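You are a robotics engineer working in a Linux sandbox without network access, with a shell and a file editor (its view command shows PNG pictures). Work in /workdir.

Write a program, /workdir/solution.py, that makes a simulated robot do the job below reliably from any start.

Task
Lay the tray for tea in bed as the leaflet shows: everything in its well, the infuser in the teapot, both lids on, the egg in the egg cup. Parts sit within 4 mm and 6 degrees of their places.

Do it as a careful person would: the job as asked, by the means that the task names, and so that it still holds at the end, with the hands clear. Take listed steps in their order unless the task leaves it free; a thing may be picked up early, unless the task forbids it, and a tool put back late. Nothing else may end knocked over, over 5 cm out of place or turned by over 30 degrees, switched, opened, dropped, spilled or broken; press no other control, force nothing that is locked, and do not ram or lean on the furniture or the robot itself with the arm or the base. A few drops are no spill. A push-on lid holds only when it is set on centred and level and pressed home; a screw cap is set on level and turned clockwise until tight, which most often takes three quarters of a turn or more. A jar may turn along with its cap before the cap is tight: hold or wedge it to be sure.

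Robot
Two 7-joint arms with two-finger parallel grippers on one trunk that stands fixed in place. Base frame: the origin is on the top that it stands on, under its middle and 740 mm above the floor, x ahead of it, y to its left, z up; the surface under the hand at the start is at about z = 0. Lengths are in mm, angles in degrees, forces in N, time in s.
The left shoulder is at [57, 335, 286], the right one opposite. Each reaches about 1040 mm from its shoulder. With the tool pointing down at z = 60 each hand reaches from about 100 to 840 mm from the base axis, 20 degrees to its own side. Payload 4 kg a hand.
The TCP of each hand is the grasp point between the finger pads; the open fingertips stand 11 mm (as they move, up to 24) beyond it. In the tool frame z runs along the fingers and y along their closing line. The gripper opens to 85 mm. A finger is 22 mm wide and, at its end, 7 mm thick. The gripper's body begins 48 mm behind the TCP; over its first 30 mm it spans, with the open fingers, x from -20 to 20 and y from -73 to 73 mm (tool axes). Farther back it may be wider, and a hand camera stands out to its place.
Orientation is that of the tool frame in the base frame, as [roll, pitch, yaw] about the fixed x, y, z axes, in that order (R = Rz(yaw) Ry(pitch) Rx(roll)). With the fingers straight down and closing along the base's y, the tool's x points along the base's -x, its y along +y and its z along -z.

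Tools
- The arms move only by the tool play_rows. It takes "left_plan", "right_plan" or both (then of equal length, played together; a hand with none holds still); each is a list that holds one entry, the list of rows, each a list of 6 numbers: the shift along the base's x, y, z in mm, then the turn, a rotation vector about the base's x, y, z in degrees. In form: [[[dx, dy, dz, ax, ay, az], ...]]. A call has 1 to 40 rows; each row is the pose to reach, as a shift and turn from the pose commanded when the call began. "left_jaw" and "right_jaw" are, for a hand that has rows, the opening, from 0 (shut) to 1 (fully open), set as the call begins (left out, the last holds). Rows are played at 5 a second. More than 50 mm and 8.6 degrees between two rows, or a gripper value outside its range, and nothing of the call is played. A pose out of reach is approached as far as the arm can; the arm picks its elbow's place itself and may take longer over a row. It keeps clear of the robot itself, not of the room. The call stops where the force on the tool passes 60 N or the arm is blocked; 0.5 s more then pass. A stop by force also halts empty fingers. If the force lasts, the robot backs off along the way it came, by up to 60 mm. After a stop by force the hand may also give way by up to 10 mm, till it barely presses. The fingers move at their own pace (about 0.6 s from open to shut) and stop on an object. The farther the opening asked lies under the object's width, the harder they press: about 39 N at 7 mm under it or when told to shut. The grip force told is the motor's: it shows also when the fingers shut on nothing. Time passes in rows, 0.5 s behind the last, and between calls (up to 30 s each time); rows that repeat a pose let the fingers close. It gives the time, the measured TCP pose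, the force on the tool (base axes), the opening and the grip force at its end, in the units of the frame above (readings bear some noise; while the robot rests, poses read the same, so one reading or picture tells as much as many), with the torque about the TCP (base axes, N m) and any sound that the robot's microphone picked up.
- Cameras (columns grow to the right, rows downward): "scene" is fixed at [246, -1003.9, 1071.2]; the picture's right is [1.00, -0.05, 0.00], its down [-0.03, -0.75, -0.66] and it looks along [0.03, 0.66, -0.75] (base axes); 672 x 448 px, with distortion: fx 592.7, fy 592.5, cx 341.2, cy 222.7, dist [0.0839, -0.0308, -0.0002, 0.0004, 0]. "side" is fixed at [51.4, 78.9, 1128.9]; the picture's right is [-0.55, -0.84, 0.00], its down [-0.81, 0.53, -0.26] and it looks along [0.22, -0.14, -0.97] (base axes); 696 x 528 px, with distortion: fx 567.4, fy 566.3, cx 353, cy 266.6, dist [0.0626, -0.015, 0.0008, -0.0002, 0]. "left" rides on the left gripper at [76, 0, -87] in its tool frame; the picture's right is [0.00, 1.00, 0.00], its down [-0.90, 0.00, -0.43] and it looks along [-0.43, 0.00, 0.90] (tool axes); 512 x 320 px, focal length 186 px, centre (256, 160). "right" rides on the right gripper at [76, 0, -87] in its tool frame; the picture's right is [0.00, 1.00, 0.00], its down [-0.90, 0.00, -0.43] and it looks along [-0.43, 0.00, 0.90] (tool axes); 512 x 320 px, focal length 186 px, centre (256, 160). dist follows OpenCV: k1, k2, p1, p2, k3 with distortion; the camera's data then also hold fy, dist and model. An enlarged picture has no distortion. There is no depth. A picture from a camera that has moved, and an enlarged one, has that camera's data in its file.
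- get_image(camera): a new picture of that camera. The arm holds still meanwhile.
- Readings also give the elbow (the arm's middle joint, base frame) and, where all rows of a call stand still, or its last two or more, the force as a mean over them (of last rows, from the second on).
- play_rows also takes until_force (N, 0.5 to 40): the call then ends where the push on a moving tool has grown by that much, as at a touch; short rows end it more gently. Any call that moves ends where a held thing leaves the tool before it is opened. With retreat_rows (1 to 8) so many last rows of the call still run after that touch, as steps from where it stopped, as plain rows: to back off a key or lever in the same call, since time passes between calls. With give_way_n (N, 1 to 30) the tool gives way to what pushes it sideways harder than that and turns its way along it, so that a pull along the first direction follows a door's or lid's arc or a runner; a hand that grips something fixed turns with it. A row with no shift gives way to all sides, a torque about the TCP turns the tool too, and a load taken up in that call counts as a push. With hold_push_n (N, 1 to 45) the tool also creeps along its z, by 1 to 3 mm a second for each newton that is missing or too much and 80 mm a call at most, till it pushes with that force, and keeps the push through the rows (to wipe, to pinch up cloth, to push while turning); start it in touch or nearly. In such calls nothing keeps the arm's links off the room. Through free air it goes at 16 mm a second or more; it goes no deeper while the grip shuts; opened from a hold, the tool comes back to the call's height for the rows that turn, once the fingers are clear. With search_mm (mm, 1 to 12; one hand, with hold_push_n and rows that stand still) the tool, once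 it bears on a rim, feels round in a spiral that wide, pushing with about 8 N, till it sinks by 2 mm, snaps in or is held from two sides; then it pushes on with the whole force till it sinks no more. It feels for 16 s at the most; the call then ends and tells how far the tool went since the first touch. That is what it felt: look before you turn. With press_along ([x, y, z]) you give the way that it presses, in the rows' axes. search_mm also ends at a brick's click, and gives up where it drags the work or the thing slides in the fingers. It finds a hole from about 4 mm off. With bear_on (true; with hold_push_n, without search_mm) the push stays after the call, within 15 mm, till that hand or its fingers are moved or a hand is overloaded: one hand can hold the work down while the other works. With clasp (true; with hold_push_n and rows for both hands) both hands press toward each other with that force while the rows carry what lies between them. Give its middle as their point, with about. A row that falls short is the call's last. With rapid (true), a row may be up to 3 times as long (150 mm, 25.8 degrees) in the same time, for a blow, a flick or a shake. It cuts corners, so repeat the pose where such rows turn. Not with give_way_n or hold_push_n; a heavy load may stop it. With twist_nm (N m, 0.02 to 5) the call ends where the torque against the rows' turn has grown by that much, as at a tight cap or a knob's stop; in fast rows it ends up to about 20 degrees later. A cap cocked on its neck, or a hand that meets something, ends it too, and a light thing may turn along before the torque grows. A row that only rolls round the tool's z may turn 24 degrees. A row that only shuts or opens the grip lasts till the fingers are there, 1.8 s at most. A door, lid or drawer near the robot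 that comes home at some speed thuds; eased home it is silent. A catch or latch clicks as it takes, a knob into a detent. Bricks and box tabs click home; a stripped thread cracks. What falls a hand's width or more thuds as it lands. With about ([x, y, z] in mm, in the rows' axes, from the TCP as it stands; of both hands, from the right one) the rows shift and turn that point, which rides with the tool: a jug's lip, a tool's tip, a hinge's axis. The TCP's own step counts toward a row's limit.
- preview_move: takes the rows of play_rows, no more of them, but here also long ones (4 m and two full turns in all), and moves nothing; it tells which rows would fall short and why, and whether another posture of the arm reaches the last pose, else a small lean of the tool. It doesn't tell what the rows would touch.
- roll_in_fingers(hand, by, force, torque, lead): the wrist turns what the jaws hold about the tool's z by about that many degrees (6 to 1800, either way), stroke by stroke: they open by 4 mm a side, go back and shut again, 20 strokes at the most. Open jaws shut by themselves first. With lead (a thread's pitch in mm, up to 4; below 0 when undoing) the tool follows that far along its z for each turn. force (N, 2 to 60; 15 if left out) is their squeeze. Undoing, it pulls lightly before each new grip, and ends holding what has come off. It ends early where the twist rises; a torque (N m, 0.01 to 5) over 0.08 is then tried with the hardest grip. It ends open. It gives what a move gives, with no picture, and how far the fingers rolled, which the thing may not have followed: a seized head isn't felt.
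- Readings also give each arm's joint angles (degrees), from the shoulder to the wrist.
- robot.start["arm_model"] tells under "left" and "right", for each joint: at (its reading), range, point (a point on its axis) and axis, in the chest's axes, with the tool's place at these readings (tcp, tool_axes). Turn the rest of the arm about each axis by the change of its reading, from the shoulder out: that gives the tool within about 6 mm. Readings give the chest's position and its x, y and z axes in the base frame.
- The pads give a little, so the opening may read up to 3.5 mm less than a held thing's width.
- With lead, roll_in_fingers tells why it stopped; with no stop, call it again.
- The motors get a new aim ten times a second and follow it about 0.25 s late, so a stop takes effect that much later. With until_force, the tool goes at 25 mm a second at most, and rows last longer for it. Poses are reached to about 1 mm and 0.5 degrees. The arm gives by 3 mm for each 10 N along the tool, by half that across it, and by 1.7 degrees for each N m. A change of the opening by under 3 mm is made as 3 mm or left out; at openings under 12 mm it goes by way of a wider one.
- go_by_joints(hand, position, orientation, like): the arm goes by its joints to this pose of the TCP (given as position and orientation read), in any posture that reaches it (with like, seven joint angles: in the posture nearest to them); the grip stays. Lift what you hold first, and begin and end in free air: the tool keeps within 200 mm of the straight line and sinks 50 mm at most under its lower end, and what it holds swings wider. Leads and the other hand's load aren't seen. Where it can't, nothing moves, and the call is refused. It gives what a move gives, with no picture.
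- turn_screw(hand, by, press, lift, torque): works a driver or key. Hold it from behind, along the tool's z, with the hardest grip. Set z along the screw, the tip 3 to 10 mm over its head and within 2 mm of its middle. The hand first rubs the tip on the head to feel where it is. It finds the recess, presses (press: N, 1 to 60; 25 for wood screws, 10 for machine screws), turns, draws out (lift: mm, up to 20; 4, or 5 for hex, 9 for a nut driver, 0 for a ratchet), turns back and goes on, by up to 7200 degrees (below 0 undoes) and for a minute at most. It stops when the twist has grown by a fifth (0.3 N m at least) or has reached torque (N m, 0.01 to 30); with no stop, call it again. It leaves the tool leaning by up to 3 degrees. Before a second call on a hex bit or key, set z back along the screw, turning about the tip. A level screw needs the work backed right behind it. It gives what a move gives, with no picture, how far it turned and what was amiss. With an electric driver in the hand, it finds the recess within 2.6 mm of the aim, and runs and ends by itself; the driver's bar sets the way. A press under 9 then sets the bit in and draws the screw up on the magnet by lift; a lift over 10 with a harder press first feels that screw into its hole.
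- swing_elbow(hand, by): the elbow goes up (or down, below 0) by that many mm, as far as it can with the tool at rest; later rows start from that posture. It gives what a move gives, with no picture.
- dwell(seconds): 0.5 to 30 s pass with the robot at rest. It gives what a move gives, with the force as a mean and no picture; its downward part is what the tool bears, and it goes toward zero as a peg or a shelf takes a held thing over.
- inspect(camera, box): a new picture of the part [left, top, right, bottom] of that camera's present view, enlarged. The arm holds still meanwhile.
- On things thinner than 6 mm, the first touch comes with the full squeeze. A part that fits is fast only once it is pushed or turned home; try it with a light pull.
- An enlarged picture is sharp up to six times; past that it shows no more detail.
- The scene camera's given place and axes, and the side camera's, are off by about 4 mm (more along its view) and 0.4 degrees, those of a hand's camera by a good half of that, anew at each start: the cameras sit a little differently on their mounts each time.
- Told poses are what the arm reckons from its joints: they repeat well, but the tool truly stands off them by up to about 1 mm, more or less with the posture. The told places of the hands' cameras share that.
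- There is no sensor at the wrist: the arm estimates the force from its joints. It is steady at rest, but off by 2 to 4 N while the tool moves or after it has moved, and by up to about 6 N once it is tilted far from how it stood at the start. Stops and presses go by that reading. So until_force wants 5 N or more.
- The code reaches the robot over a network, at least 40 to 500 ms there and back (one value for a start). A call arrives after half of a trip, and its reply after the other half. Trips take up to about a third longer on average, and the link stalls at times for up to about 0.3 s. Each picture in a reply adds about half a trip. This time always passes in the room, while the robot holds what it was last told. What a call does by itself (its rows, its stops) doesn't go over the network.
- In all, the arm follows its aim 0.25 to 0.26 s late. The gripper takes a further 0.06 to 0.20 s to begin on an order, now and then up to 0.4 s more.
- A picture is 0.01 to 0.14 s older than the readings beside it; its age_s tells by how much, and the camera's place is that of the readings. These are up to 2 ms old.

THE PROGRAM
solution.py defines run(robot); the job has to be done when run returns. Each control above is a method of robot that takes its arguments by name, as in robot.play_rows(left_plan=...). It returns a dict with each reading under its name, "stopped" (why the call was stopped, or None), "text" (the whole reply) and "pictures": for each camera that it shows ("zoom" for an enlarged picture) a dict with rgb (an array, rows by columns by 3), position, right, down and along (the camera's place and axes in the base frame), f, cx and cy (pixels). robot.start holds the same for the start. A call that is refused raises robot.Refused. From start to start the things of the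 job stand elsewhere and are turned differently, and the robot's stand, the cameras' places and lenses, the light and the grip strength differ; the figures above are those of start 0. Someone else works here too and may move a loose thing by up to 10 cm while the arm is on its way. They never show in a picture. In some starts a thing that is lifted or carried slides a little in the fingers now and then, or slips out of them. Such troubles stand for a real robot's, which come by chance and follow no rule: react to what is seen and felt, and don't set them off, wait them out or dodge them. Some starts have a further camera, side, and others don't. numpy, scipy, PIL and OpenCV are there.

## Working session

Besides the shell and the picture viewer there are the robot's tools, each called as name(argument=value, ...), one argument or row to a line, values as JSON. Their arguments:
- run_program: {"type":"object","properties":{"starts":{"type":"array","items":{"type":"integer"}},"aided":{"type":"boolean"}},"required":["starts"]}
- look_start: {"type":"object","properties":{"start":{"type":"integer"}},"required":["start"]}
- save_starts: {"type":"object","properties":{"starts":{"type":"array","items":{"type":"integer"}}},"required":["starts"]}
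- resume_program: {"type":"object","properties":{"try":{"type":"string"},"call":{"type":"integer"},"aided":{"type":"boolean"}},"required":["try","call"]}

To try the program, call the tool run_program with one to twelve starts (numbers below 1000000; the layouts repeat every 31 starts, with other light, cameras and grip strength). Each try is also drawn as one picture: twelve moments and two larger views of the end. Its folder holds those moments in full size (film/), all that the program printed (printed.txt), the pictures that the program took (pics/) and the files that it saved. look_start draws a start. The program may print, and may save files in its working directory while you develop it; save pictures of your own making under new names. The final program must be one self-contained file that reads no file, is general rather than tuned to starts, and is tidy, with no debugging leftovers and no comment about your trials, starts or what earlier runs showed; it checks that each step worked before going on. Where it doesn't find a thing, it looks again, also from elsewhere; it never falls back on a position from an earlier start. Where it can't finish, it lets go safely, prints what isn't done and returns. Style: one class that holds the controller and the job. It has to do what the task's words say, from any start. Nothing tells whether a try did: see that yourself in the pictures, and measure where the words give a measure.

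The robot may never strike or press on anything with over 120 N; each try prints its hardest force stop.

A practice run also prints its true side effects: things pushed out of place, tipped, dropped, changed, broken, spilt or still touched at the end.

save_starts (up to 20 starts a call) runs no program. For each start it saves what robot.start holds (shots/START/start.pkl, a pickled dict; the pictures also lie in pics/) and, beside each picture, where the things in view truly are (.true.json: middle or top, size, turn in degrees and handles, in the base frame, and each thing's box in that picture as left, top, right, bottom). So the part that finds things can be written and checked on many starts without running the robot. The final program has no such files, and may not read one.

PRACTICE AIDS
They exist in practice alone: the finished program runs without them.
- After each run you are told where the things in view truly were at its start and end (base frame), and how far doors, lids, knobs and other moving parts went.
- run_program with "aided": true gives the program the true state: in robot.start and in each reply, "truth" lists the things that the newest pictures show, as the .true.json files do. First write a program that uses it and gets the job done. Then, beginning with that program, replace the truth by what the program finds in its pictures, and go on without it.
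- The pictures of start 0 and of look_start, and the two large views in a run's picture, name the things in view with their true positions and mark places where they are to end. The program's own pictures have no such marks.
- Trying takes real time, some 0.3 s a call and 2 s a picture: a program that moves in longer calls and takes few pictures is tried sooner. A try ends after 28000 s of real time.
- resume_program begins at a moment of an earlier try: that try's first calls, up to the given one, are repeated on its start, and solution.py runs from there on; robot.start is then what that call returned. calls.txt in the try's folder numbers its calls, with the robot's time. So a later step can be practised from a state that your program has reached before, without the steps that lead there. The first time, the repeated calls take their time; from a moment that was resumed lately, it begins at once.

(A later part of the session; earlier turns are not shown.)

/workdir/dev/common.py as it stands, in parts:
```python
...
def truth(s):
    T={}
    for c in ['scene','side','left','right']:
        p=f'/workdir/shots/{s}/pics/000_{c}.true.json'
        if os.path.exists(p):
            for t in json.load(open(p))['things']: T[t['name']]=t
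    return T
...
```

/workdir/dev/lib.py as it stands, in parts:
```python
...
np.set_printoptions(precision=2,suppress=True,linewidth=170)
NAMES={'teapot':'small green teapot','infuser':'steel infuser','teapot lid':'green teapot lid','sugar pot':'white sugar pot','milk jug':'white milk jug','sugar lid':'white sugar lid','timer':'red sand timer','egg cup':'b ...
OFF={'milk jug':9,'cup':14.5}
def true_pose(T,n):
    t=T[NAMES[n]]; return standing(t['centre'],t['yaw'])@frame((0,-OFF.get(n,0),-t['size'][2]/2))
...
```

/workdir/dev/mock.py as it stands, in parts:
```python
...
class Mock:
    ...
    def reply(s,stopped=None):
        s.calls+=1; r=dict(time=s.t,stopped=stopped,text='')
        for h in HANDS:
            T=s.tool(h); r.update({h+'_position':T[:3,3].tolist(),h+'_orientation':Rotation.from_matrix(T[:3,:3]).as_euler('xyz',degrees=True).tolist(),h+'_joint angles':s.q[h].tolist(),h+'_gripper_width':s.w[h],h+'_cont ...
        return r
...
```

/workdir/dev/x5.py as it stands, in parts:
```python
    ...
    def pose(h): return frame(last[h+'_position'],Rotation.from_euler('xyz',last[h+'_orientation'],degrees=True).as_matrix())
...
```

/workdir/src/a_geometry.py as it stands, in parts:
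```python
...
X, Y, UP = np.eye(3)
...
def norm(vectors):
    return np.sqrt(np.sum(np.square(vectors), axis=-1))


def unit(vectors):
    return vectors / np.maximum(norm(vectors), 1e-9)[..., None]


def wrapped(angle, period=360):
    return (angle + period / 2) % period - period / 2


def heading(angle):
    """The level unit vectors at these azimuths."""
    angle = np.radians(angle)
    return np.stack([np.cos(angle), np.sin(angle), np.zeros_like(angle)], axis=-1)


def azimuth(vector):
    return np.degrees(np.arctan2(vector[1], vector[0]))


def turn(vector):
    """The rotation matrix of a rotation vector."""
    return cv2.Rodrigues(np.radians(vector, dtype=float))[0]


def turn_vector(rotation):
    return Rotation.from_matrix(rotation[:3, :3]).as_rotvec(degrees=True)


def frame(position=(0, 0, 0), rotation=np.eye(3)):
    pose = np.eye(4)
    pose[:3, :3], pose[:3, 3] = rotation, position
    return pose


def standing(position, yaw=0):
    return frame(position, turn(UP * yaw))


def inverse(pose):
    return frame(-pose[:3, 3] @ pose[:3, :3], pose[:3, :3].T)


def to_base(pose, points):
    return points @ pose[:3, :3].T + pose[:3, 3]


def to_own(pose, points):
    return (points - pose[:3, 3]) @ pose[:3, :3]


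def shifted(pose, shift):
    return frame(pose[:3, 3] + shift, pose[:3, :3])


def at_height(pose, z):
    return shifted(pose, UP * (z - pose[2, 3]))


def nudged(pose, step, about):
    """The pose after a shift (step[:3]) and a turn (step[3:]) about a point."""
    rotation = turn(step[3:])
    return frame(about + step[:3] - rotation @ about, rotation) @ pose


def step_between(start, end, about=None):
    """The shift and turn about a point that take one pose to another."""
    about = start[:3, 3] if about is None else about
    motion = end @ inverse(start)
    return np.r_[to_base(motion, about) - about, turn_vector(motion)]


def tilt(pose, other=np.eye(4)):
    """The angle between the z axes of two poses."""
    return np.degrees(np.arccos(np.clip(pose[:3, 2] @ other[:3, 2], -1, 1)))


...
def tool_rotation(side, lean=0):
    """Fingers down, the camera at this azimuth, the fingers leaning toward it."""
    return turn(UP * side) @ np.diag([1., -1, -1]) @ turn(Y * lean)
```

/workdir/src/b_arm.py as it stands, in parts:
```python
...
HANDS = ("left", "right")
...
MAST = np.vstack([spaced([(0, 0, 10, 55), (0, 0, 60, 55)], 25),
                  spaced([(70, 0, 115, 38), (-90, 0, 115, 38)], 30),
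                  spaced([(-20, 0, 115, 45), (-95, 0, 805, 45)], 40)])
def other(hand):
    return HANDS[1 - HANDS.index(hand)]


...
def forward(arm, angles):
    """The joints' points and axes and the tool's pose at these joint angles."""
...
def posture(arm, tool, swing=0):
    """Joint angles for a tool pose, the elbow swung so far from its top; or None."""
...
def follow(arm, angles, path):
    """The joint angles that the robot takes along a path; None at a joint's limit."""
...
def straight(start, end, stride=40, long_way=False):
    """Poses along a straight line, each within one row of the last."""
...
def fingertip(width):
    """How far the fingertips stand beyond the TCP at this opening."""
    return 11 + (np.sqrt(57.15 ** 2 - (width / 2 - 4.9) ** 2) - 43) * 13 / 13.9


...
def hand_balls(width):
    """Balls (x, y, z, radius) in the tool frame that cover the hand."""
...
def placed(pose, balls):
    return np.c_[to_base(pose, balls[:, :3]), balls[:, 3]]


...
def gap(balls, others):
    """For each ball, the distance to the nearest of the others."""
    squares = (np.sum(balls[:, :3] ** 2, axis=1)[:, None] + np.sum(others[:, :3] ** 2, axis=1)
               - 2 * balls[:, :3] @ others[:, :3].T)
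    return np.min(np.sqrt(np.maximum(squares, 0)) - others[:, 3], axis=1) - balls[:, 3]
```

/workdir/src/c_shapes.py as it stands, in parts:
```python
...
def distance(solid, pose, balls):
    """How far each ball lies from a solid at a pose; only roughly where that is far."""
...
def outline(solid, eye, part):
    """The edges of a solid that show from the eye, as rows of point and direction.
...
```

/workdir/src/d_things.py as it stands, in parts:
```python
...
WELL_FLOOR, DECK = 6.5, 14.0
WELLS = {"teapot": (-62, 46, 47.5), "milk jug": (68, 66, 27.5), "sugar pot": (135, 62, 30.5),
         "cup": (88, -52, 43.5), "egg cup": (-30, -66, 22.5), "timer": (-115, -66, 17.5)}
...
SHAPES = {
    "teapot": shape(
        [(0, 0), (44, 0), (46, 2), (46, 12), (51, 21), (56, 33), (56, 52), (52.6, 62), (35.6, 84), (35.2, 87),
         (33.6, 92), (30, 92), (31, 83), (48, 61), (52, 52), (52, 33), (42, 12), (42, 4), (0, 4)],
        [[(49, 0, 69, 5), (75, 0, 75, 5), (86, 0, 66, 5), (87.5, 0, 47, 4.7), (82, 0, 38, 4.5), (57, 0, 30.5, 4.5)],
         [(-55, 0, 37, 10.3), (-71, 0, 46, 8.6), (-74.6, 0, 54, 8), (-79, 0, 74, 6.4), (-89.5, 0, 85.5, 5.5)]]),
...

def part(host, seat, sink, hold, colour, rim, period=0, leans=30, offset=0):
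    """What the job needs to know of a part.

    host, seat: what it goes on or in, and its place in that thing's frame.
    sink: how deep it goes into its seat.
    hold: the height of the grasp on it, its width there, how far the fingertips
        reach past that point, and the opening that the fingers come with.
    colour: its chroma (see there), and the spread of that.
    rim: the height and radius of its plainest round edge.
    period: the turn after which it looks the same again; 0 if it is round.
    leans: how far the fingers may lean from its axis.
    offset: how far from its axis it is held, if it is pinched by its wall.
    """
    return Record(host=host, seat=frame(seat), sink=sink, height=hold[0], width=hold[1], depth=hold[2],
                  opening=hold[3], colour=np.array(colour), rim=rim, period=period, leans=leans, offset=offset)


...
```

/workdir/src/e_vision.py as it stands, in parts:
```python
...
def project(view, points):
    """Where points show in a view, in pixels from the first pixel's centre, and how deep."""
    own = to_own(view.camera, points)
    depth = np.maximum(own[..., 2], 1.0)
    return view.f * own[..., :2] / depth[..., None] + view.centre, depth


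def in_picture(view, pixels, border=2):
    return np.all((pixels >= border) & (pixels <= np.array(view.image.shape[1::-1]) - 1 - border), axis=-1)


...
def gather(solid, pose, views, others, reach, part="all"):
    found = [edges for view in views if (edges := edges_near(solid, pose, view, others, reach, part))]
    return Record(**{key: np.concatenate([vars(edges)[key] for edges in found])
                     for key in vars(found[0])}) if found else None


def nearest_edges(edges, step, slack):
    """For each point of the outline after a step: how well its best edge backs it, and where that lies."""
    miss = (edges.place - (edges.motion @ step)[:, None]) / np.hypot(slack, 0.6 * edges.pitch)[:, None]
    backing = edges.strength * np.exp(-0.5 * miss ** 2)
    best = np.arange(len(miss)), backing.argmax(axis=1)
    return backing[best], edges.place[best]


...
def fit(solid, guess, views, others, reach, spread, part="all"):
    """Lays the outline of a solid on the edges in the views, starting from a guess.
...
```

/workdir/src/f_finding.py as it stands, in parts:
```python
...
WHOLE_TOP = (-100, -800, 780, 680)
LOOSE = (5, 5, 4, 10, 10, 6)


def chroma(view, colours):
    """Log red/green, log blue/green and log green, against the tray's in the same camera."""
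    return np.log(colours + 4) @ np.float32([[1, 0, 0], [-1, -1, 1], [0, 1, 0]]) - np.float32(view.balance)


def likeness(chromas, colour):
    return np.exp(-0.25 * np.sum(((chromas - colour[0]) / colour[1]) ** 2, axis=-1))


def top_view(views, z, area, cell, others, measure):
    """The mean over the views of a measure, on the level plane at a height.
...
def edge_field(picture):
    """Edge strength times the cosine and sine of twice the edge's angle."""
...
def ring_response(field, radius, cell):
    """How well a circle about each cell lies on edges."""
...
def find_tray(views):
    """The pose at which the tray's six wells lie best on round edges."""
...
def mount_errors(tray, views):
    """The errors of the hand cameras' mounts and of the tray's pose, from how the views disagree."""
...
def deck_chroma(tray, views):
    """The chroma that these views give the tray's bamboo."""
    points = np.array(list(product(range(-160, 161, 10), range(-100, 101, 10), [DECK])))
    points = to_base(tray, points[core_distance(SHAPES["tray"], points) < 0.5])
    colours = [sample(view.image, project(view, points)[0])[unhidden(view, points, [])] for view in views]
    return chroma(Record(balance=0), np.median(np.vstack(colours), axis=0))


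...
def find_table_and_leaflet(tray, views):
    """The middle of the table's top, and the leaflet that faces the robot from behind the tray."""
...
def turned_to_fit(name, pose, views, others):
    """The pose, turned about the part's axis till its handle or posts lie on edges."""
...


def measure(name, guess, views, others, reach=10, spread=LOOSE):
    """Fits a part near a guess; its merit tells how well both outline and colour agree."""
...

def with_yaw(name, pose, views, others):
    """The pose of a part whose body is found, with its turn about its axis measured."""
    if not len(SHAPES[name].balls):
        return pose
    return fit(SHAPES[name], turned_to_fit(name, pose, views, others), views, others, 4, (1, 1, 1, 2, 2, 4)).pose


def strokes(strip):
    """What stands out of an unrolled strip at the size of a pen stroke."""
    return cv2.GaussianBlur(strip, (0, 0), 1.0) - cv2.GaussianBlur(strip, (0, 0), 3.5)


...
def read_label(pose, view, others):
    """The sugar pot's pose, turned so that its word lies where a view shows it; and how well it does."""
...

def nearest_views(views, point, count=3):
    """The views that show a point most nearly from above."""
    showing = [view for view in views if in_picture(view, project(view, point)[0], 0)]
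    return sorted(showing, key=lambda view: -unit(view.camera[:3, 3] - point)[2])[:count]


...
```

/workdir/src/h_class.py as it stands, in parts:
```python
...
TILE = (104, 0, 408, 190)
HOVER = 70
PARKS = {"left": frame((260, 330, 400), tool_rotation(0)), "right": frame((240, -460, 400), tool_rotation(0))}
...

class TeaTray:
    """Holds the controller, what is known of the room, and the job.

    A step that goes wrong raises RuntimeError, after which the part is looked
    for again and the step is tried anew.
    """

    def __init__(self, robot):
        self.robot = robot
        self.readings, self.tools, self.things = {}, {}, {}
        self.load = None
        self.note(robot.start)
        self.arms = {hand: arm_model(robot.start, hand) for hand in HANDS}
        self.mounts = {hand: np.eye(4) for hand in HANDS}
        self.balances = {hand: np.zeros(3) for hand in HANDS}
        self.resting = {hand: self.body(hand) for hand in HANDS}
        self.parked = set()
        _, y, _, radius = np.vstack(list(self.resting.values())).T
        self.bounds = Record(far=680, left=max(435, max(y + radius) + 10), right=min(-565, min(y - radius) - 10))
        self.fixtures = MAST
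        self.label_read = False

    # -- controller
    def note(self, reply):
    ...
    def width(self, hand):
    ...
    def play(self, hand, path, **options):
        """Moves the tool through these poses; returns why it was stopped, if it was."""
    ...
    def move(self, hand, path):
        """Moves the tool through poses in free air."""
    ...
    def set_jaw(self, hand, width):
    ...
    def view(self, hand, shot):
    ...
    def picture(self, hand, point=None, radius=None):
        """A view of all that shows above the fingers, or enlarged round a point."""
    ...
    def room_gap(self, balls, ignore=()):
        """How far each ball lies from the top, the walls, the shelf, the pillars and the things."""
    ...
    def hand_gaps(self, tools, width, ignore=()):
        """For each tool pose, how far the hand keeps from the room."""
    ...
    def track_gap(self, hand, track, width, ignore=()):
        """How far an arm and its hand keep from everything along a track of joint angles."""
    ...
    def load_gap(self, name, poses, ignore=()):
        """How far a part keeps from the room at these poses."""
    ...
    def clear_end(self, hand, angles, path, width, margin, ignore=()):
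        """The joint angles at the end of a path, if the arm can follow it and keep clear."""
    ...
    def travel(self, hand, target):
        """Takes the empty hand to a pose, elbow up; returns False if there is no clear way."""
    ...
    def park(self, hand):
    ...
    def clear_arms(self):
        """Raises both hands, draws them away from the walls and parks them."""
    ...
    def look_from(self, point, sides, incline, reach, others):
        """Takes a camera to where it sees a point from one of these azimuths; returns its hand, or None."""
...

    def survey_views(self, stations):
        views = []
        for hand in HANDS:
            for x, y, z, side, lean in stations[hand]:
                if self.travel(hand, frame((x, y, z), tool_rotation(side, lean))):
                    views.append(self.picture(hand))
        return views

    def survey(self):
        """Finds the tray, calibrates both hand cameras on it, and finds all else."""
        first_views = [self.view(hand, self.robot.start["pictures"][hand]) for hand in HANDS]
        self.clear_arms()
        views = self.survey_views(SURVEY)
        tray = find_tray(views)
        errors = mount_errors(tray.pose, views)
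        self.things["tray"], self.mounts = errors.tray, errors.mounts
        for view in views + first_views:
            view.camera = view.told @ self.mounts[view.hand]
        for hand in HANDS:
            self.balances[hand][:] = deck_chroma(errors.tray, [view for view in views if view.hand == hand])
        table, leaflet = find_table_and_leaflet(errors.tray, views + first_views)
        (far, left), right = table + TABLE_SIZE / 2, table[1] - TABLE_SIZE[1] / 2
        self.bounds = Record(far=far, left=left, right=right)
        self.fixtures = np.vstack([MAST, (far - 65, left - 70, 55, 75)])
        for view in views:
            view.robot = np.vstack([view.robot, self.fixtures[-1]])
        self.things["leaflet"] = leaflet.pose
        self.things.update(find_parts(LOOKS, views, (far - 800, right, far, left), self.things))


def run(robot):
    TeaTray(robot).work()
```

```bash
cd /workdir && python - <<'E'
s=open('src/d_things.py').read()
a=s.index("def part(")
s=s[:a]+'''def part(host, seat, sink, hold, colour, rim, period=0, mark=None, leans=30, offset=0, squeeze=0):
    """What the job needs to know of a part.

    host, seat: what it goes on or in, and its place in that thing's frame.
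    sink: how deep it goes into its seat.
    hold: the height of the grasp on it, its width there, how far the fingertips
        reach past that point, and the opening that the fingers come with.
    colour: its chroma (see there), and the spread of that.
    rim: the height and radius of its plainest round edge.
    period: the turn after which it looks the same again; 0 if it is round.
    mark: the side from which its turn shows best.
    leans: how far the fingers may lean from its axis.
    offset: how far from its axis it is held, if it is pinched by its wall.
    squeeze: the opening to ask for when holding it.
    """
    return Record(host=host, seat=np.array(seat, float), sink=sink, height=hold[0], width=hold[1], depth=hold[2],
                  opening=hold[3], colour=np.array(colour), rim=rim, period=period, mark=mark, leans=leans,
                  offset=offset, squeeze=squeeze)


def well(name):
    return "tray", (*WELLS[name][:2], 6), DECK - 6


WHITE = (-.18, .44, 0), (.06, .10, .7)
PARTS = {  # in the leaflet's order
    "teapot": part(*well("teapot"), (89, 70, 4.5, 85), ((-.49, .29, -.9), (.10, .15, .7)), (92, 32), 360, leans=20),
    "infuser": part("teapot", (0, 0, 40), 52, (53.5, 67, 4.5, 85), ((-.20, .50, -.2), (.08, .13, 1)), (55, 34)),
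    "teapot lid": part("infuser", (0, 0, 48), 7, (26, 20, 6, 44), ((-.38, .38, .1), (.07, .10, .5)), (10, 34)),
    "sugar pot": part(*well("sugar pot"), (41, 57, 10, 80), WHITE, (50, 27.5), 360, mark=-90, leans=40),
    "milk jug": part(*well("milk jug"), (65, 47.5, 9, 72), WHITE, (68, 22.5), 360, mark=90),
    "sugar lid": part("sugar pot", (0, 0, 43), 7, (26, 20, 6, 44), WHITE, (10, 29)),
    "timer": part(*well("timer"), (74, 31.5, 8, 56), ((.60, .39, -.9), (.22, .15, .6)), (78, 16), 120),
    "egg cup": part(*well("egg cup"), (41, 51, 9, 74), ((-.55, .87, -1.1), (.18, .15, .7)), (45, 24), leans=40),
    "egg": part("egg cup", (0, 0, 20), 25, (26, 41, 4.5, 62), ((.13, .09, -.3), (.08, .08, .3)), (27, 21.5),
                leans=40, squeeze=38),
    "cup": part(*well("cup"), (57, 6, 11, 30), ((.13, -.74, -.6), (.12, .35, .6)), (68, 40.5), 360, mark=90,
                offset=40.2),
}
LOOKS = {**PARTS, "egg ring": Record(colour=np.array(WHITE), rim=(14, 18), period=0)}
TABLE_SIZE, TABLE_COLOUR = np.array([800, 1200]), np.array([(.08, .27, -.9), (.09, .13, .6)])


def middle_of(name, pose):
    return to_base(pose, SHAPES[name].middle)


def grips(name, pose):
    """The tool poses, in a part's frame, that hold it as it stands or lies, by (side, lean, offset)."""
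    spec, lying = PARTS[name], tilt(pose) > 45
    leans = (-65, -55, -45, -35, 35, 45, 55, 65) if lying else range(-spec.leans, spec.leans + 1, 10)
    first = azimuth(pose[2, :3]) if lying else 0
    holds = {}
    for side, lean, offset in product(range(0, 360, 15), leans, {spec.offset, -spec.offset}):
        rotation = tool_rotation(first + side, lean)
        point = UP * spec.height + rotation @ (0, offset, spec.depth - fingertip(spec.width))
        holds[side, lean, offset] = frame(point, rotation)
    return holds


def finger_room(name, grip):
    """How far the open hand keeps from a part, and the shut one from its handle and spout."""
    spec, solid = PARTS[name], SHAPES[name]
    room = distance(solid, np.eye(4), placed(grip, hand_balls(spec.opening))).min()
    if spec.period == 360 and len(solid.balls):
        room = min(room, gap(placed(grip, hand_balls(spec.width)), solid.balls).min())
    return room


'''
open('src/d_things.py','w').write(s)

s=open('src/f_finding.py').read()
a=s.index("def with_yaw("); b=s.index("def strokes(")
s=s[:a]+s[b:]
a=s.index("def nearest_views(")
s=s[:a]+'''def with_turn(name, pose, views, others):
    """The pose of a part whose body is found, with its turn measured; and whether the views show that."""
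    solid = SHAPES[name]
    if name == "sugar pot":
        turned, match = max((read_label(pose, view, others) for view in views), key=lambda reading: reading[1])
        return (turned, True) if match > 0.42 else (pose, False)
    if name == "egg":
        if norm(views[0].camera[:3, 3] - views[-1].camera[:3, 3]) < 120:
            return pose, False
        flipped = nudged(pose, np.r_[0, 0, 0, 180 * pose[:3, 0]], middle_of(name, pose))
        seen = max((fit(solid, guess, views, others, 6, (3, 3, 3, 12, 12, 12)) for guess in (pose, flipped)),
                   key=lambda each: each.score)
        return seen.pose, seen.score > 0.55
    if not len(solid.balls):
        return pose, True
    for searching in (False, True):
        guess = turned_to_fit(name, pose, views, others) if searching else pose
        seen = fit(solid, guess, views, others, 6, (1, 1, 1, 2, 2, 5))
        edges = gather(solid, seen.pose, views, others, 3, "tubes")
        if edges and len(edges.place) > 15 and nearest_edges(edges, np.zeros(6), 0.5)[0].mean() > 0.4:
            return seen.pose, True
    return pose, False


def nearest_views(views, point, count=3):
    """The views that show a point most nearly from above."""
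    showing = [view for view in views if in_picture(view, project(view, point)[0], 0)]
    return sorted(showing, key=lambda view: -unit(view.camera[:3, 3] - point)[2])[:count]


def sightings(name, views, area, others, lying):
    """The likeliest places of a standing or lying part within an area, each fitted."""
    height, radius = LOOKS[name].rim
    maps, grid = top_view(views, (radius if lying else height) + 4, area, 2, others, lambda view, picture: np.dstack(
        [edge_field(picture), likeness(chroma(view, picture), LOOKS[name].colour)]))
    colour = cv2.blur(maps[..., 2], (int(0.7 * radius),) * 2)
    score = (ring_response(maps, radius, 2) + 0.1) * (0.1 + np.minimum(colour, 0.6))
    peaks = np.argwhere((score == maximum_filter(score, 15 if lying else 9)) & (score > 0.03))
    found = []
    for peak in sorted(map(tuple, peaks), key=lambda peak: -score[peak])[:3 if lying else 5]:
        near = nearest_views(views, grid[peak])
        if not lying:
            found.append(measure(name, frame(grid[peak] - UP * height), near, others))
        for side in range(0, 360, 45) if lying else ():
            guess = frame(grid[peak], turn(heading(side) * 90)) @ frame(-SHAPES[name].middle)
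            found.append(measure(name, guess, near, others, 14, (7, 7, 4, 15, 15, 15)))
    return found


def overlap(name, pose, rival, rival_pose):
    """Whether two things would stand in each other."""
    if rival not in LOOKS:
        return distance(SHAPES[rival], rival_pose, np.r_[middle_of(name, pose), 0][None])[0] < 6
    return ({name, rival} != {"egg", "egg ring"} and norm((middle_of(name, pose) - middle_of(rival, rival_pose))[:2])
            < 0.7 * (LOOKS[name].rim[1] + LOOKS[rival].rim[1]))


def find_parts(names, views, area, known, tipped=()):
    """The poses of those parts that the views show, apart from each other and from the known things.

    The egg, and the parts named as tipped, may also lie on their sides.
    """
    others = [(SHAPES[name], pose) for name, pose in known.items()]
    offers = [(seen, name) for name in names for lying in (False, True) if not lying or name in ("egg", *tipped)
              for seen in sightings(name, views, area, others, lying)]
    found = {}
    for seen, name in sorted(offers, key=lambda offer: -offer[0].merit):
        if seen.merit > SEEN and name not in found and not any(
                overlap(name, seen.pose, rival, pose) for rival, pose in {**known, **found}.items()):
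            found[name] = seen.pose
    return found


'''
s=s.replace("LOOSE = (5, 5, 4, 10, 10, 6)\n","LOOSE, SNUG = (5, 5, 4, 10, 10, 6), (1.5, 1.5, 1, 1, 1, 2)\nSEEN = 0.33\n")
open('src/f_finding.py','w').write(s)
E
cat dev/t_find.py
```

```text
exec(open('/workdir/dev/lib.py').read())
import pickle; cal=pickle.load(open('out/cal.pkl','rb'))
for run in [r for r in RUNS if len(sys.argv)<2 or r.split('start')[1] in sys.argv[1:]]:
    V,T=survey(run); t0=time.time()
    for v in V: v.balance=np.array([.23,-.5])
    tr=find_tray(V); t1=time.time(); m=mount_errors(tr.pose,V); t2=time.time()
    S=[mkview(run+'/pics/000_'+h) for h in HANDS]
    for v,h in zip(S,HANDS): v.hand=h
    for v in V+S: v.camera=v.told@m.mounts[v.hand]
    bal={h:deck_chroma(m.tray,[v for v in V if v.hand==h]) for h in HANDS}
    for v in V+S: v.balance=bal[v.hand]
    table,leaf=find_table_and_leaflet(m.tray,V+S); t3=time.time()
    print(run[-8:],'tray %.2f'%tr.score,step_between(true_pose(T,'tray'),m.tray)[[0,1,5]],len(m.hands),[ (step_between(np.eye(4),m.mounts[h])-cal[run][0][h])[:3] for h in HANDS],'table',table,'leaf %.2f'%leaf.score,step_between(true_pose(T,'leaflet'),leaf.pose)[[0,1,5]])
    known={'tray':m.tray,'leaflet':leaf.pose}; F=find_parts(LOOKS,V,WHOLE_TOP,known); out=[]
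    for n in LOOKS:
        if n not in F: out.append(n+' MISSING'); continue
        if n not in NAMES: out.append('ring %s'%F[n][:3,3].round()); continue
        t=T[NAMES[n]]; d=to_base(F[n],np.array([0,OFF.get(n,0),t['size'][2]/2]))-t['centre']
        out.append('%s %.1f'%(n,norm(d))+(' y%d'%wrapped(azimuth(F[n][:,0])-t['yaw'],LOOKS[n].period) if len(SHAPES[n].balls) else ''))
    print('    ',' | '.join(out),' t %.1f %.1f %.1f %.1f'%(t1-t0,t2-t1,t3-t2,time.time()-t3))
```

```bash
cd /workdir && python - <<'E'
s=open('src/h_class.py').read()
a=s.index("    def survey_views(")
s=s[:a]+'''    def survey_views(self, stations):
        views = []
        for hand in HANDS:
            for x, y, z, side, lean in stations[hand]:
                if self.travel(hand, frame((x, y, z), tool_rotation(side, lean))):
                    views.append(self.picture(hand))
        return views

    def survey(self):
        """Finds the tray, calibrates both hand cameras on it, and finds all else."""
        first_views = [self.view(hand, self.robot.start["pictures"][hand]) for hand in HANDS]
        self.clear_arms()
        views = []
        for stations in SURVEYS:
            views += self.survey_views(stations)
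            tray = find_tray(views)
            if tray.score > 0.2:
                break
        else:
            raise RuntimeError("the tray wasn't found")
        errors = mount_errors(tray.pose, views)
        self.things["tray"], self.mounts = errors.tray, errors.mounts
        for view in views + first_views:
            view.camera = view.told @ self.mounts[view.hand]
        for hand in HANDS:
            self.balances[hand][:] = deck_chroma(errors.tray, [view for view in views if view.hand == hand])
        table, leaflet = find_table_and_leaflet(errors.tray, views + first_views)
        (far, left), right = table + TABLE_SIZE / 2, table[1] - TABLE_SIZE[1] / 2
        self.bounds = Record(far=far, left=left, right=right)
        self.fixtures = np.vstack([MAST, (far - 65, left - 70, 55, 75)])
        for view in views:
            view.robot = np.vstack([view.robot, self.fixtures[-1]])
        self.things["leaflet"] = leaflet.pose
        self.spot(LOOKS, views)

    def spot(self, names, views, around=None, tipped=()):
        """Searches the views for these parts, all over the table or round a point; tells if all are there."""
        area = self.bounds.far - TABLE_SIZE[0], self.bounds.right, self.bounds.far, self.bounds.left
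        if around is not None:
            area = np.r_[np.maximum(area[:2], around[:2] - 190), np.minimum(area[2:], around[:2] + 190)]
        known = {name: pose for name, pose in self.things.items() if name not in names and name not in self.lost}
        found = find_parts(names, views, area, known, tipped)
        self.things.update(found)
        self.lost -= set(found)
        self.unsure |= set(found)
        for name, pose in found.items():
            if name != "egg":
                self.observe(name, nearest_views(views, middle_of(name, pose)), 5)
        return len(found) == len(names)

    def search(self, name):
        """Looks for a part that isn't where it was: round its last place, then all over."""
        if name in self.things:
            last, views = middle_of(name, self.things[name]) * (1, 1, 0), []
            for first in (180, 0, 90):
                if hand := self.look_from(last, first + np.array([0, -35, 35, -70, 70]), 20, 400, []):
                    views.append(self.picture(hand))
            if self.spot([name], views, last) or self.spot([name], views, last, [name]):
                return
        views = []
        for stations in SURVEYS[::-1]:
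            views += self.survey_views(stations)
            if self.spot([name], views) or self.spot([name], views, tipped=[name]):
                return
        raise RuntimeError("it wasn't found")

    def observe(self, name, views, reach=10, spread=LOOSE):
        """Measures a part anew near its last pose; returns whether the views show it there."""
        others = self.others(name)
        seen = measure(name, self.things[name], views, others, reach, spread)
        if seen.merit < SEEN:
            return False
        self.things[name], sure = with_turn(name, seen.pose, views, others)
        if sure:
            self.unsure.discard(name)
        if self.load and self.load.name == name:
            self.load.grip = inverse(self.things[name]) @ self.tools[self.load.hand]
        return True

    def close_up(self, hand, name):
        return self.picture(hand, middle_of(name, self.things[name]), SHAPES[name].size + 8)

    def confirm(self, name, views, reach=10, spread=LOOSE):
        if not self.observe(name, views, reach, spread):
            self.lost.add(name)
            raise RuntimeError(f"the {name} isn't where it was")

    def study(self, name):
        """Looks at a part from close by, side after side, till its turn is known."""
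        spec, pose, views = PARTS[name], self.things[name], []
        first = 180 if spec.mark is None else azimuth(pose[:, 0]) + spec.mark
        for side, incline, reach in product(first + np.array([0, 110, -110, 180, 55, -55]), (45, 30), (240, 330)):
            middle = middle_of(name, self.things[name])
            if any(abs(wrapped(azimuth(view.camera[:3, 3] - middle) - side)) < 35 for view in views):
                continue
            if hand := self.look_from(middle, side + np.array([0, -15, 15, -30, 30]), incline, reach, self.others(name)):
                views.append(self.close_up(hand, name))
                self.confirm(name, views)
                if name not in self.unsure:
                    return
        if len(views) < 2:
            raise RuntimeError("it can't be seen well enough")
        self.unsure.discard(name)

    def watch(self, view, *known):
        """Finds again whatever a wide view shows to have left its place."""
        for name in set(self.things) & set(LOOKS) - set(known) - self.lost:
            pose, others = self.things[name], self.others(name)
            edges = gather(SHAPES[name], pose, [view], others, 6, "body")
            whole = len(outline(SHAPES[name], to_own(pose, view.camera[:3, 3]), "body"))
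            if edges and len(edges.place) > 0.7 * whole and nearest_edges(edges, np.zeros(6), 2)[0].mean() < 0.3:
                self.lost.add(name)
                self.spot([name], [view], pose[:3, 3])

    # -- planning

    def seat(self, name):
        """The pose that a part has in its place."""
        spec = PARTS[name]
        return standing(to_base(self.things[spec.host], spec.seat), azimuth(self.things["tray"][:, 0]))

    def in_place(self, name):
        if name == "tray":
            return True
        spec = PARTS[name]
        if name not in self.things or name in self.lost or not self.in_place(spec.host):
            return False
        pose, seat = self.things[name], self.seat(name)
        miss = middle_of(name, pose) - middle_of(name, seat)
        twist = wrapped(azimuth(pose[:, 0]) - azimuth(seat[:, 0]), spec.period) if spec.period else 0
        return norm(miss[:2]) < 2.8 and abs(miss[2]) < 2.8 and tilt(pose) < 4 and abs(twist) < 3.5

    def end_costs(self, pose, holds, width, ignore):
        """What it costs each hand to come down on a part at a pose in each hold, and its wrist's angle there."""
        tools = [pose @ grip for grip in holds.values()]
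        rooms = np.min([self.hand_gaps([shifted(tool, UP * rise) for tool in tools], width, ignore)
                        for rise in (0, 20, 45)], axis=0)
        costs = {}
        for hand, (key, tool, room) in product(HANDS, zip(holds, tools, rooms)):
            arm = self.arms[hand]
            if room > 2 and (angles := posture(arm, tool)) is not None:
                slack = np.min([angles - arm.limits[0], arm.limits[1] - angles], axis=0)
                reach = norm(tool[:2, 3] - arm.shoulder[:2])
                costs[hand, key] = 70 / room + 40 / slack.min() + 200 / slack[6] + reach / 60, angles[6]
        return costs

    def plans(self, name):
        """Ways to take a part to its place, the best first.

        A way that leaves it turned wrongly, to be gripped once more, comes last.
        """
        spec, pose, seat = PARTS[name], self.things[name], self.seat(name)
        holds = grips(name, pose)
        taking = self.end_costs(pose, holds, spec.opening, [name])
        leaving = self.end_costs(seat, holds, spec.width + RELEASE, [name, *{spec.host} - {"tray"}])
        options = []
        for (hand, (side, lean, offset)), (cost, wrist) in taking.items():
            grip = holds[side, lean, offset]
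            closing, pointing = pose[2, :3] @ grip[:3, 1:3]
            if abs(closing) > (0.45 if tilt(pose) < 45 else 0.15) or pointing > -0.4 \\
                    or (room := finger_room(name, grip)) < 1.5:
                continue
            cost += 30 / room + 0.3 * abs(lean) + (0 if spec.mark is None else 0.03 * abs(wrapped(side - spec.mark)))
            for yaw in range(0, 360, 15):
                if end := leaving.get((hand, ((side + yaw) % 360, lean, offset))):
                    wrong = abs(wrapped(yaw, spec.period)) if spec.period else 0
                    total = cost + end[0] + 0.04 * abs(end[1] - wrist) + (150 + wrong if wrong else 0)
                    options.append((total, Record(name=name, hand=hand, grip=grip, yaw=yaw)))
        tried = []
        for _, plan in sorted(options, key=lambda option: option[0]):
            likes = [each for each in tried if each.hand == plan.hand and abs(wrapped(each.yaw - plan.yaw)) < 40
                     and norm(turn_vector(each.grip @ inverse(plan.grip))) < 25]
            if len(likes) < 2 and len(tried) < 80:
                tried.append(plan)
                if self.feasible(plan):
                    yield plan

    def goal(self, plan):
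        return self.seat(plan.name) @ standing((0, 0, 0), plan.yaw)

    def feasible(self, plan):
        """Plays a plan through in thought."""
        tool = self.things[plan.name] @ plan.grip
        angles = posture(self.arms[plan.hand], hovering(tool))
        if angles is not None:
            angles = self.clear_end(plan.hand, angles, straight(hovering(tool), tool, 15),
                                    PARTS[plan.name].opening, 1.9, [plan.name])
        return angles is not None and self.carry_path(plan, angles, self.goal(plan)) is not None

    def carry_path(self, load, angles, goal):
        """A low, clear way for the tool with a part in it, from these joint angles to over a goal; or None."""
        name, spec, arm = load.name, PARTS[load.name], self.arms[load.hand]
        start, end, to_part = forward(arm, angles)[2], goal @ load.grip, inverse(load.grip)
        feet = [placed(tool @ to_part, SHAPES[name].skin)[:, 2].min() for tool in (start, end)]
        if len(SHAPES[name].balls) and self.room_gap(placed(goal, SHAPES[name].balls), [name]).min() < 0:
            return None
        for margin, height, bulge, long_way in product((16, 5), (55, 85, 120, 160, 200), (0, -80, 80), (False, True)):
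            up = shifted(start, UP * max(height - feet[0], 18))
            over = shifted(end, UP * max(height - feet[1], spec.sink + 22))
            line = straight(up, over, 20, long_way)
            half = shifted(line[len(line) // 2], X * bulge)
            across = straight(up, half) + straight(half, over) if bulge else straight(up, over, 40, long_way)
            between = [pose for pair in zip([up] + across, across) for pose in straight(*pair, 20)]
            if self.load_gap(name, [tool @ to_part for tool in [up] + between]) < margin:
                continue
            lift = straight(start, up, 20)
            track = follow(arm, angles, lift + between + straight(over, end, 15))
            if track is None:
                continue
            carrying, lowering = track[len(lift) - 1:len(lift + between)], track[len(lift + between):]
            if self.track_gap(load.hand, carrying, int(spec.width), [name]) > 0.7 * margin and self.track_gap(
                    load.hand, lowering, int(spec.width + RELEASE), [name, *{spec.host} - {"tray"}]) > 1.9:
                return lift + across
        return None

    # -- handling

    def pick(self, name):
        """Grips a part in a way that lets it reach its place."""
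        spec = PARTS[name]
        for plan in self.plans(name):
            if abs(self.width(plan.hand) - spec.opening) > 3:
                self.set_jaw(plan.hand, spec.opening)
            if self.travel(plan.hand, hovering(self.things[name] @ plan.grip)):
                break
        else:
            raise RuntimeError("no grasp takes it to its place")
        hand, planned = plan.hand, self.things[name]
        wide = self.picture(hand)
        self.watch(wide, name)
        if not self.observe(name, [self.close_up(hand, name)]):
            self.lost.add(name)
            self.spot([name], [wide], planned[:3, 3])
            raise RuntimeError("it was moved")
        change = step_between(planned, self.things[name], middle_of(name, planned))
        if norm(change[:3]) > 6 or norm(change[3:]) > 8 or not self.feasible(plan):
            raise RuntimeError("things stand otherwise than planned")
        tool = self.things[name] @ plan.grip
        above = at_height(tool, self.tools[hand][2, 3])
        self.move(hand, straight(self.tools[hand], above))
        self.play(hand, straight(self.tools[hand], shifted(tool, UP * 30), 12), until_force=7)
        for _ in range(3):
            self.confirm(name, [self.close_up(hand, name)], 6)
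            tool = self.things[name] @ plan.grip
            if norm(tool[:3, 3] - self.tools[hand][:3, 3]) < 1.2:
                break
            level = at_height(tool, self.tools[hand][2, 3])
            self.play(hand, [*straight(self.tools[hand], level, 4), *straight(level, tool, 4)], until_force=7)
        if norm(tool[:3, 3] - self.tools[hand][:3, 3]) > 3:
            raise RuntimeError("the fingers didn't get round it")
        self.set_jaw(hand, spec.squeeze)
        if abs(self.readings[hand + "_gripper_width"] - spec.width) > 4:
            self.set_jaw(hand, spec.opening)
            self.lost.add(name)
            raise RuntimeError("the fingers didn't close on it as they should")
        self.load = Record(name=name, hand=hand, yaw=plan.yaw, home=self.things[name],
                           grip=inverse(self.things[name]) @ self.tools[hand])

    def carry(self, goal):
        load = self.load
        path = self.carry_path(load, self.angles(load.hand), goal)
        if path is None:
            raise RuntimeError("there is no clear way to carry it")
        self.move(load.hand, path)

    def sight(self):
        """Measures the held part and its seat in the same pictures."""
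        name, hand, host = self.load.name, self.load.hand, PARTS[self.load.name].host
        held, seat = middle_of(name, self.things[name]), middle_of(name, self.seat(name))
        views = [self.picture(hand), self.picture(hand, (held + seat) / 2, SHAPES[name].size + 8 + norm(held - seat) / 4)]
        if not (self.observe(name, views[1:]) or self.observe(name, views[1:], 22, 2.5 * np.array(LOOSE))):
            raise RuntimeError("it isn't seen in the fingers")
        tray = fit(SHAPES["tray"], self.things["tray"], views, self.others("tray"), 5, (1.5, 1.5, .4, .05, .05, .3))
        if tray.score < 0.15:
            raise RuntimeError("the tray isn't where it was")
        self.things["tray"] = tray.pose
        if host != "tray":
            self.confirm(host, views[1:], 5, SNUG)
        return views[0]

    def put(self):
        """Lines the held part up over its seat, and lowers it till it is felt and seen to sit."""
        load = self.load
        name, hand, spec = load.name, load.hand, PARTS[load.name]
        self.watch(self.sight(), name, spec.host)
        for _ in range(4):
            for _ in range(3):
                entry = shifted(self.goal(load) @ load.grip, UP * (spec.sink + 6))
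                level = at_height(entry, max(entry[2, 3], self.tools[hand][2, 3]))
                self.move(hand, straight(self.tools[hand], level, 20) + straight(level, entry, 15))
                self.sight()
                if norm((self.things[name] @ inverse(self.goal(load)) @ self.goal(load))[:2, 3]
                        - self.goal(load)[:2, 3]) < 2.5 and tilt(self.things[name]) < 2.5:
                    break
            seated = self.goal(load) @ load.grip
            level = at_height(seated, self.tools[hand][2, 3])
            self.play(hand, straight(self.tools[hand], level, 2) + straight(level, shifted(seated, -2.5 * UP), 2.2),
                      until_force=6)
            self.observe(name, [self.close_up(hand, name)], 6)
            if self.things[name][2, 3] - self.goal(load)[2, 3] < min(spec.sink - 4.2, 14) and tilt(self.things[name]) < 4:
                return
            self.move(hand, straight(self.tools[hand], shifted(self.tools[hand], UP * 8), 4))
        raise RuntimeError("it doesn't go into its seat")

    def release(self):
        """Opens the fingers a little, lifts the hand clear and looks at what it has left."""
        name, hand = self.load.name, self.load.hand
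        self.load = None
        self.unsure.add(name)
        self.set_jaw(hand, PARTS[name].width + RELEASE)
        self.withdraw(hand)
        if not self.observe(name, [self.close_up(hand, name)], 14):
            self.lost.add(name)

    def withdraw(self, hand):
        tool = self.tools[hand]
        if tool[2, 3] < 200:
            path = straight(tool, hovering(tool), 15)
            while path and not follow(self.arms[hand], self.angles(hand), path):
                path.pop()
            self.move(hand, path)

    def put_back(self):
        """Sets the held part down where it came from, or else where it hangs."""
        load = self.load
        if path := self.carry_path(load, self.angles(load.hand), load.home):
            self.play(load.hand, path)
        tool = self.tools[load.hand]
        foot = placed(self.things[load.name], SHAPES[load.name].skin)[:, 2].min()
        self.play(load.hand, straight(tool, shifted(tool, -UP * (foot + 2)), 3), until_force=6)
        self.release()

    def holding(self):
        """Whether the part is still between the fingers."""
        name, hand = self.load.name, self.load.hand
        self.set_jaw(hand, 0)
        return self.readings[hand + "_gripper_width"] > min(PARTS[name].width - 3.5, 0.6 * PARTS[name].width)

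    def recover(self):
        """After a setback: leaves the hands empty and clear of the things."""
        if self.load and self.holding():
            self.put_back()
        elif self.load:
            self.lost.add(self.load.name)
            self.load = None
        for hand in set(HANDS) - self.parked:
            if self.tools[hand][2, 3] < HOVER_HEIGHT - 5:
                self.withdraw(hand)

    def lay(self, name):
        """Brings one part to its place."""
        for attempt in range(ATTEMPTS + 1):
            try:
                if name not in self.things or name in self.lost:
                    self.search(name)
                if name in self.unsure and (PARTS[name].period or name == "egg"):
                    self.study(name)
                if self.in_place(name) or attempt == ATTEMPTS:
                    return
                self.pick(name)
                self.carry(self.goal(self.load))
                self.put()
                self.release()
            except (RuntimeError, self.robot.Refused) as setback:
                print(f"{name}: {setback}")
                self.recover()

    def review(self):
        """Looks the tray over from two sides, and measures every part that shows."""
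        middle, views = self.things["tray"][:3, 3] + UP * 50, []
        for first in (180, 90, -90):
            if hand := self.look_from(middle, first + np.array([0, -25, 25]), 25, 330, []):
                views.append(self.picture(hand, middle, 190))
        for name in PARTS:
            if views and name != "infuser" and self.in_place(name) and not self.observe(name, views, 8, SNUG):
                self.lost.add(name)

    def work(self):
        try:
            self.survey()
            for _ in range(3):
                for name, spec in PARTS.items():
                    if self.in_place(spec.host) and not self.in_place(name):
                        self.lay(name)
                self.review()
                if all(map(self.in_place, PARTS)):
                    break
        except (RuntimeError, self.robot.Refused) as setback:
            print(f"Stopped: {setback}")
        for hand in HANDS:
            try:
                self.park(hand)
            except (RuntimeError, self.robot.Refused) as setback:
                print(f"Not parked: {setback}")
        missing = [name for name in PARTS if not self.in_place(name)]
        print("Not in place: " + ", ".join(missing) if missing else "The tray is laid.")


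def run(robot):
    TeaTray(robot).work()
'''
s=s.replace("""        self.label_read = False
""","""        self.lost, self.unsure = set(), set()
""")
a=s.index("HOVER = 70"); b=s.index("class TeaTray")
s=s[:a]+'''HOVER_HEIGHT, RELEASE, ATTEMPTS = 140, 12, 6
PARKS = {"left": frame((260, 330, 400), tool_rotation(0)), "right": frame((240, -460, 400), tool_rotation(0))}
SURVEYS = [  # x, y, z, side, lean
    {"left": [(200, 330, 330, 0, -10), (350, 300, 330, 0, 0), (530, 300, 330, 0, 0), (500, 60, 330, 0, 0),
              (200, 60, 330, 0, -10), (330, -50, 260, 0, 0), (290, -50, 260, 180, 0)],
     "right": [(190, -460, 330, 0, -10), (350, -430, 330, 0, 0), (530, -430, 330, 0, 0), (530, -200, 330, 0, 0),
               (200, -170, 330, 0, -10), (330, -50, 260, 0, 0), (290, -50, 260, 180, 0)]},
    {"left": [(250, 400, 330, 45, -10), (480, 260, 330, -90, 10), (300, 230, 330, -90, 10), (400, 150, 330, 90, 10),
              (200, 130, 330, -45, -10)],
     "right": [(220, -560, 330, -45, -10), (480, -400, 330, 90, 10), (280, -400, 330, 90, 10),
               (400, -250, 330, -90, 10), (200, -190, 330, 45, -10)]}]


def hovering(tool):
    """The pose straight above a grasp in which the fingers clear all parts."""
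    return at_height(tool, max(tool[2, 3] + 55, HOVER_HEIGHT))


'''+s[b:]
s=s.replace('''                if norm((self.things[name] @ inverse(self.goal(load)) @ self.goal(load))[:2, 3]
                        - self.goal(load)[:2, 3]) < 2.5 and tilt(self.things[name]) < 2.5:
''','''                if norm(self.things[name][:2, 3] - self.goal(load)[:2, 3]) < 2.5 and tilt(self.things[name]) < 2.5:
''')
open('src/h_class.py','w').write(s)
E
cat > dev/t_plan.py <<'E'
exec(open('/workdir/dev/mock.py').read())
def world(k):
    T=truth(k); W={}
    for n in NAMES:
        if NAMES[n] not in T: continue
        W[n]=true_pose(T,n)
        if n=='egg' and k%31 in(4,6,11,13,16,20,23,25): t=T[NAMES[n]]; W[n]=frame(t['centre'],turn(heading(float(t['yaw']+90))*90))@frame(-SHAPES[n].middle)
    c=T['bamboo bed tray']['centre']; s=T.get('succulent')
    return W,(np.array(s['centre'][:2])+(65,70) if s else np.array([735,585+round((c[1]+15)/50)*50]))
for k in map(int,sys.argv[1:]) if len(sys.argv)>1 else range(31):
    m=Mock(k); j=TeaTray(m); W,corner=world(k); j.clear_arms(); j.things.update(W); j.bounds=Record(far=corner[0],left=corner[1],right=corner[1]-1200)
    j.fixtures=np.vstack([MAST,(corner[0]-65,corner[1]-70,55,75)]); out=[]; t0=time.time(); tm=0
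    for n,spec in PARTS.items():
        if n not in W: out.append(n+' absent'); W[n]=j.things[n]=j.seat(n); continue
        for rep in range(3):
            t=time.time()
            for p in j.plans(n):
                m.w[p.hand]=spec.opening; j.note(m.reply())
                if j.travel(p.hand,hovering(j.things[n]@p.grip)): break
            else: out.append(n.upper()+' NO PLAN'); j.things[n]=j.seat(n); break
            tm=max(tm,time.time()-t); h=p.hand; tool=j.things[n]@p.grip; g1=j.hand_gaps([tool],spec.opening,[n])[0]; j.move(h,straight(j.tools[h],tool,15)); m.w[h]=spec.width; j.load=p; goal=j.goal(p)
            path=j.carry_path(p,j.angles(h),goal)
            if path is None: out.append(n.upper()+' NO CARRY'); j.load=None; j.things[n]=j.seat(n); j.withdraw(h); break
            j.move(h,path); top=j.things[n][2,3]; j.move(h,straight(j.tools[h],goal@p.grip,15)); j.load=None; j.things[n]=goal; g2=j.hand_gaps([j.tools[h]],spec.width+RELEASE,[n,*{spec.host}-{'tray'}])[0]; j.withdraw(h)
            lean=tilt(p.grip@np.diag([1,-1,-1,1])); out.append('%s%s%s'%(h[0],'/%d'%round(lean) if lean>1 else '','(%d,%d)'%(g1,g2) if min(g1,g2)<7 else '')+('^%d'%top if top>130 else '')+('' if j.in_place(n) else ' REGRIP '+n))
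            if j.in_place(n): break
    print(k,' '.join(out),'| t %.0f cpu %.0f max %.1f'%(m.t,time.time()-t0,tm),flush=True)
E
(python dev/t_plan.py $(seq 0 15) > /tmp/p1.txt 2>&1 &  python dev/t_plan.py $(seq 16 30) > /tmp/p2.txt 2>&1; wait); cat /tmp/p1.txt /tmp/p2.txt
```

```text
0 r l r/20 r r(54,6) l/30 l/10 l l/10 l | t 175 cpu 10 max 1.7
1 r r/20 r r/10 l(30,5) l/20 l/10 l/10 l/20 l | t 177 cpu 11 max 1.6
2 r r/20 r/10 l r l/30 l/10 l/10 l/10 l | t 175 cpu 17 max 8.0
3 r l r/20 r/30 r/10 l/20 l/10 l l/10 l | t 182 cpu 11 max 1.8
Traceback (most recent call last):
  File "/workdir/dev/t_plan.py", line 19, in <module>
    if j.travel(p.hand,hovering(j.things[n]@p.grip)): break
       ~~~~~~~~^^^^^^^^^^^^^^^^^^^^^^^^^^^^^^^^^^^^^
  File "/workdir/src/h_class.py", line 186, in travel
    self.take_turn(hand)
    ~~~~~~~~~~~~~~^^^^^^
  File "/workdir/src/h_class.py", line 211, in take_turn
    self.park(other(hand))
    ~~~~~~~~~^^^^^^^^^^^^^
  File "/workdir/src/h_class.py", line 216, in park
    if not self.travel(hand, PARKS[hand]):
           ~~~~~~~~~~~^^^^^^^^^^^^^^^^^^^
  File "/workdir/src/h_class.py", line 187, in travel
    self.move(hand, straight(tool, target))
    ~~~~~~~~~^^^^^^^^^^^^^^^^^^^^^^^^^^^^^^
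  File "/workdir/src/h_class.py", line 76, in move
    if stopped := self.play(hand, path):
                  ~~~~~~~~~^^^^^^^^^^^^
  File "/workdir/src/h_class.py", line 69, in play
    if stopped := self.note(self.robot.play_rows(**plan, **options)):
                            ~~~~~~~~~~~~~~~~~~~~^^^^^^^^^^^^^^^^^^^
  File "<string>", line 24, in play_rows
AssertionError: limit
16 r l l/10 r r/20 SUGAR LID NO PLAN l/10 l EGG NO PLAN l | t 148 cpu 11 max 1.6
17 r l/10 r/10 r/10 r l/20 l/10 l/30 l l | t 201 cpu 16 max 4.1
18 r l l r/20 r(34,6) l l/10 l/10 l/30 l | t 185 cpu 10 max 1.4
19 r r r/10 r r l/10 l/10 l/10 l l | t 163 cpu 10 max 1.6
20 r l r/20 r r l l/10 l EGG NO PLAN l | t 163 cpu 8 max 1.3
21 r r/20 l r r/10 l/20 l/10 l/10 egg absent l | t 157 cpu 13 max 5.9
22 r l r/10 r r l/20 l/10 l/10 l l | t 186 cpu 9 max 1.3
23 r r/30 l r/40^160 r/20 SUGAR LID NO PLAN l/10 l/10 EGG NO PLAN l | t 151 cpu 28 max 3.9
24 r r r/10 r/10 r/20 r l/10 l l/20 l | t 173 cpu 7 max 0.8
25 r r/20 r r/30 r l/20 l/10 l/10 l/45(5,22) l | t 182 cpu 6 max 0.8
26 r r/30 r r r r l/10 l l/30 l | t 177 cpu 5 max 0.8
27 r l r/20 r/10 r l l/10 l/10 l/30 l | t 172 cpu 5 max 0.8
28 r l r/10 r r l/20 l/10 l l l | t 182 cpu 6 max 1.0
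29 r l r/10 r/20 r l/20 l/10 l/10 l/30 l | t 182 cpu 6 max 1.0
30 r r/30 r/20 r r l/20 l/10 l l l | t 170 cpu 8 max 3.1
```

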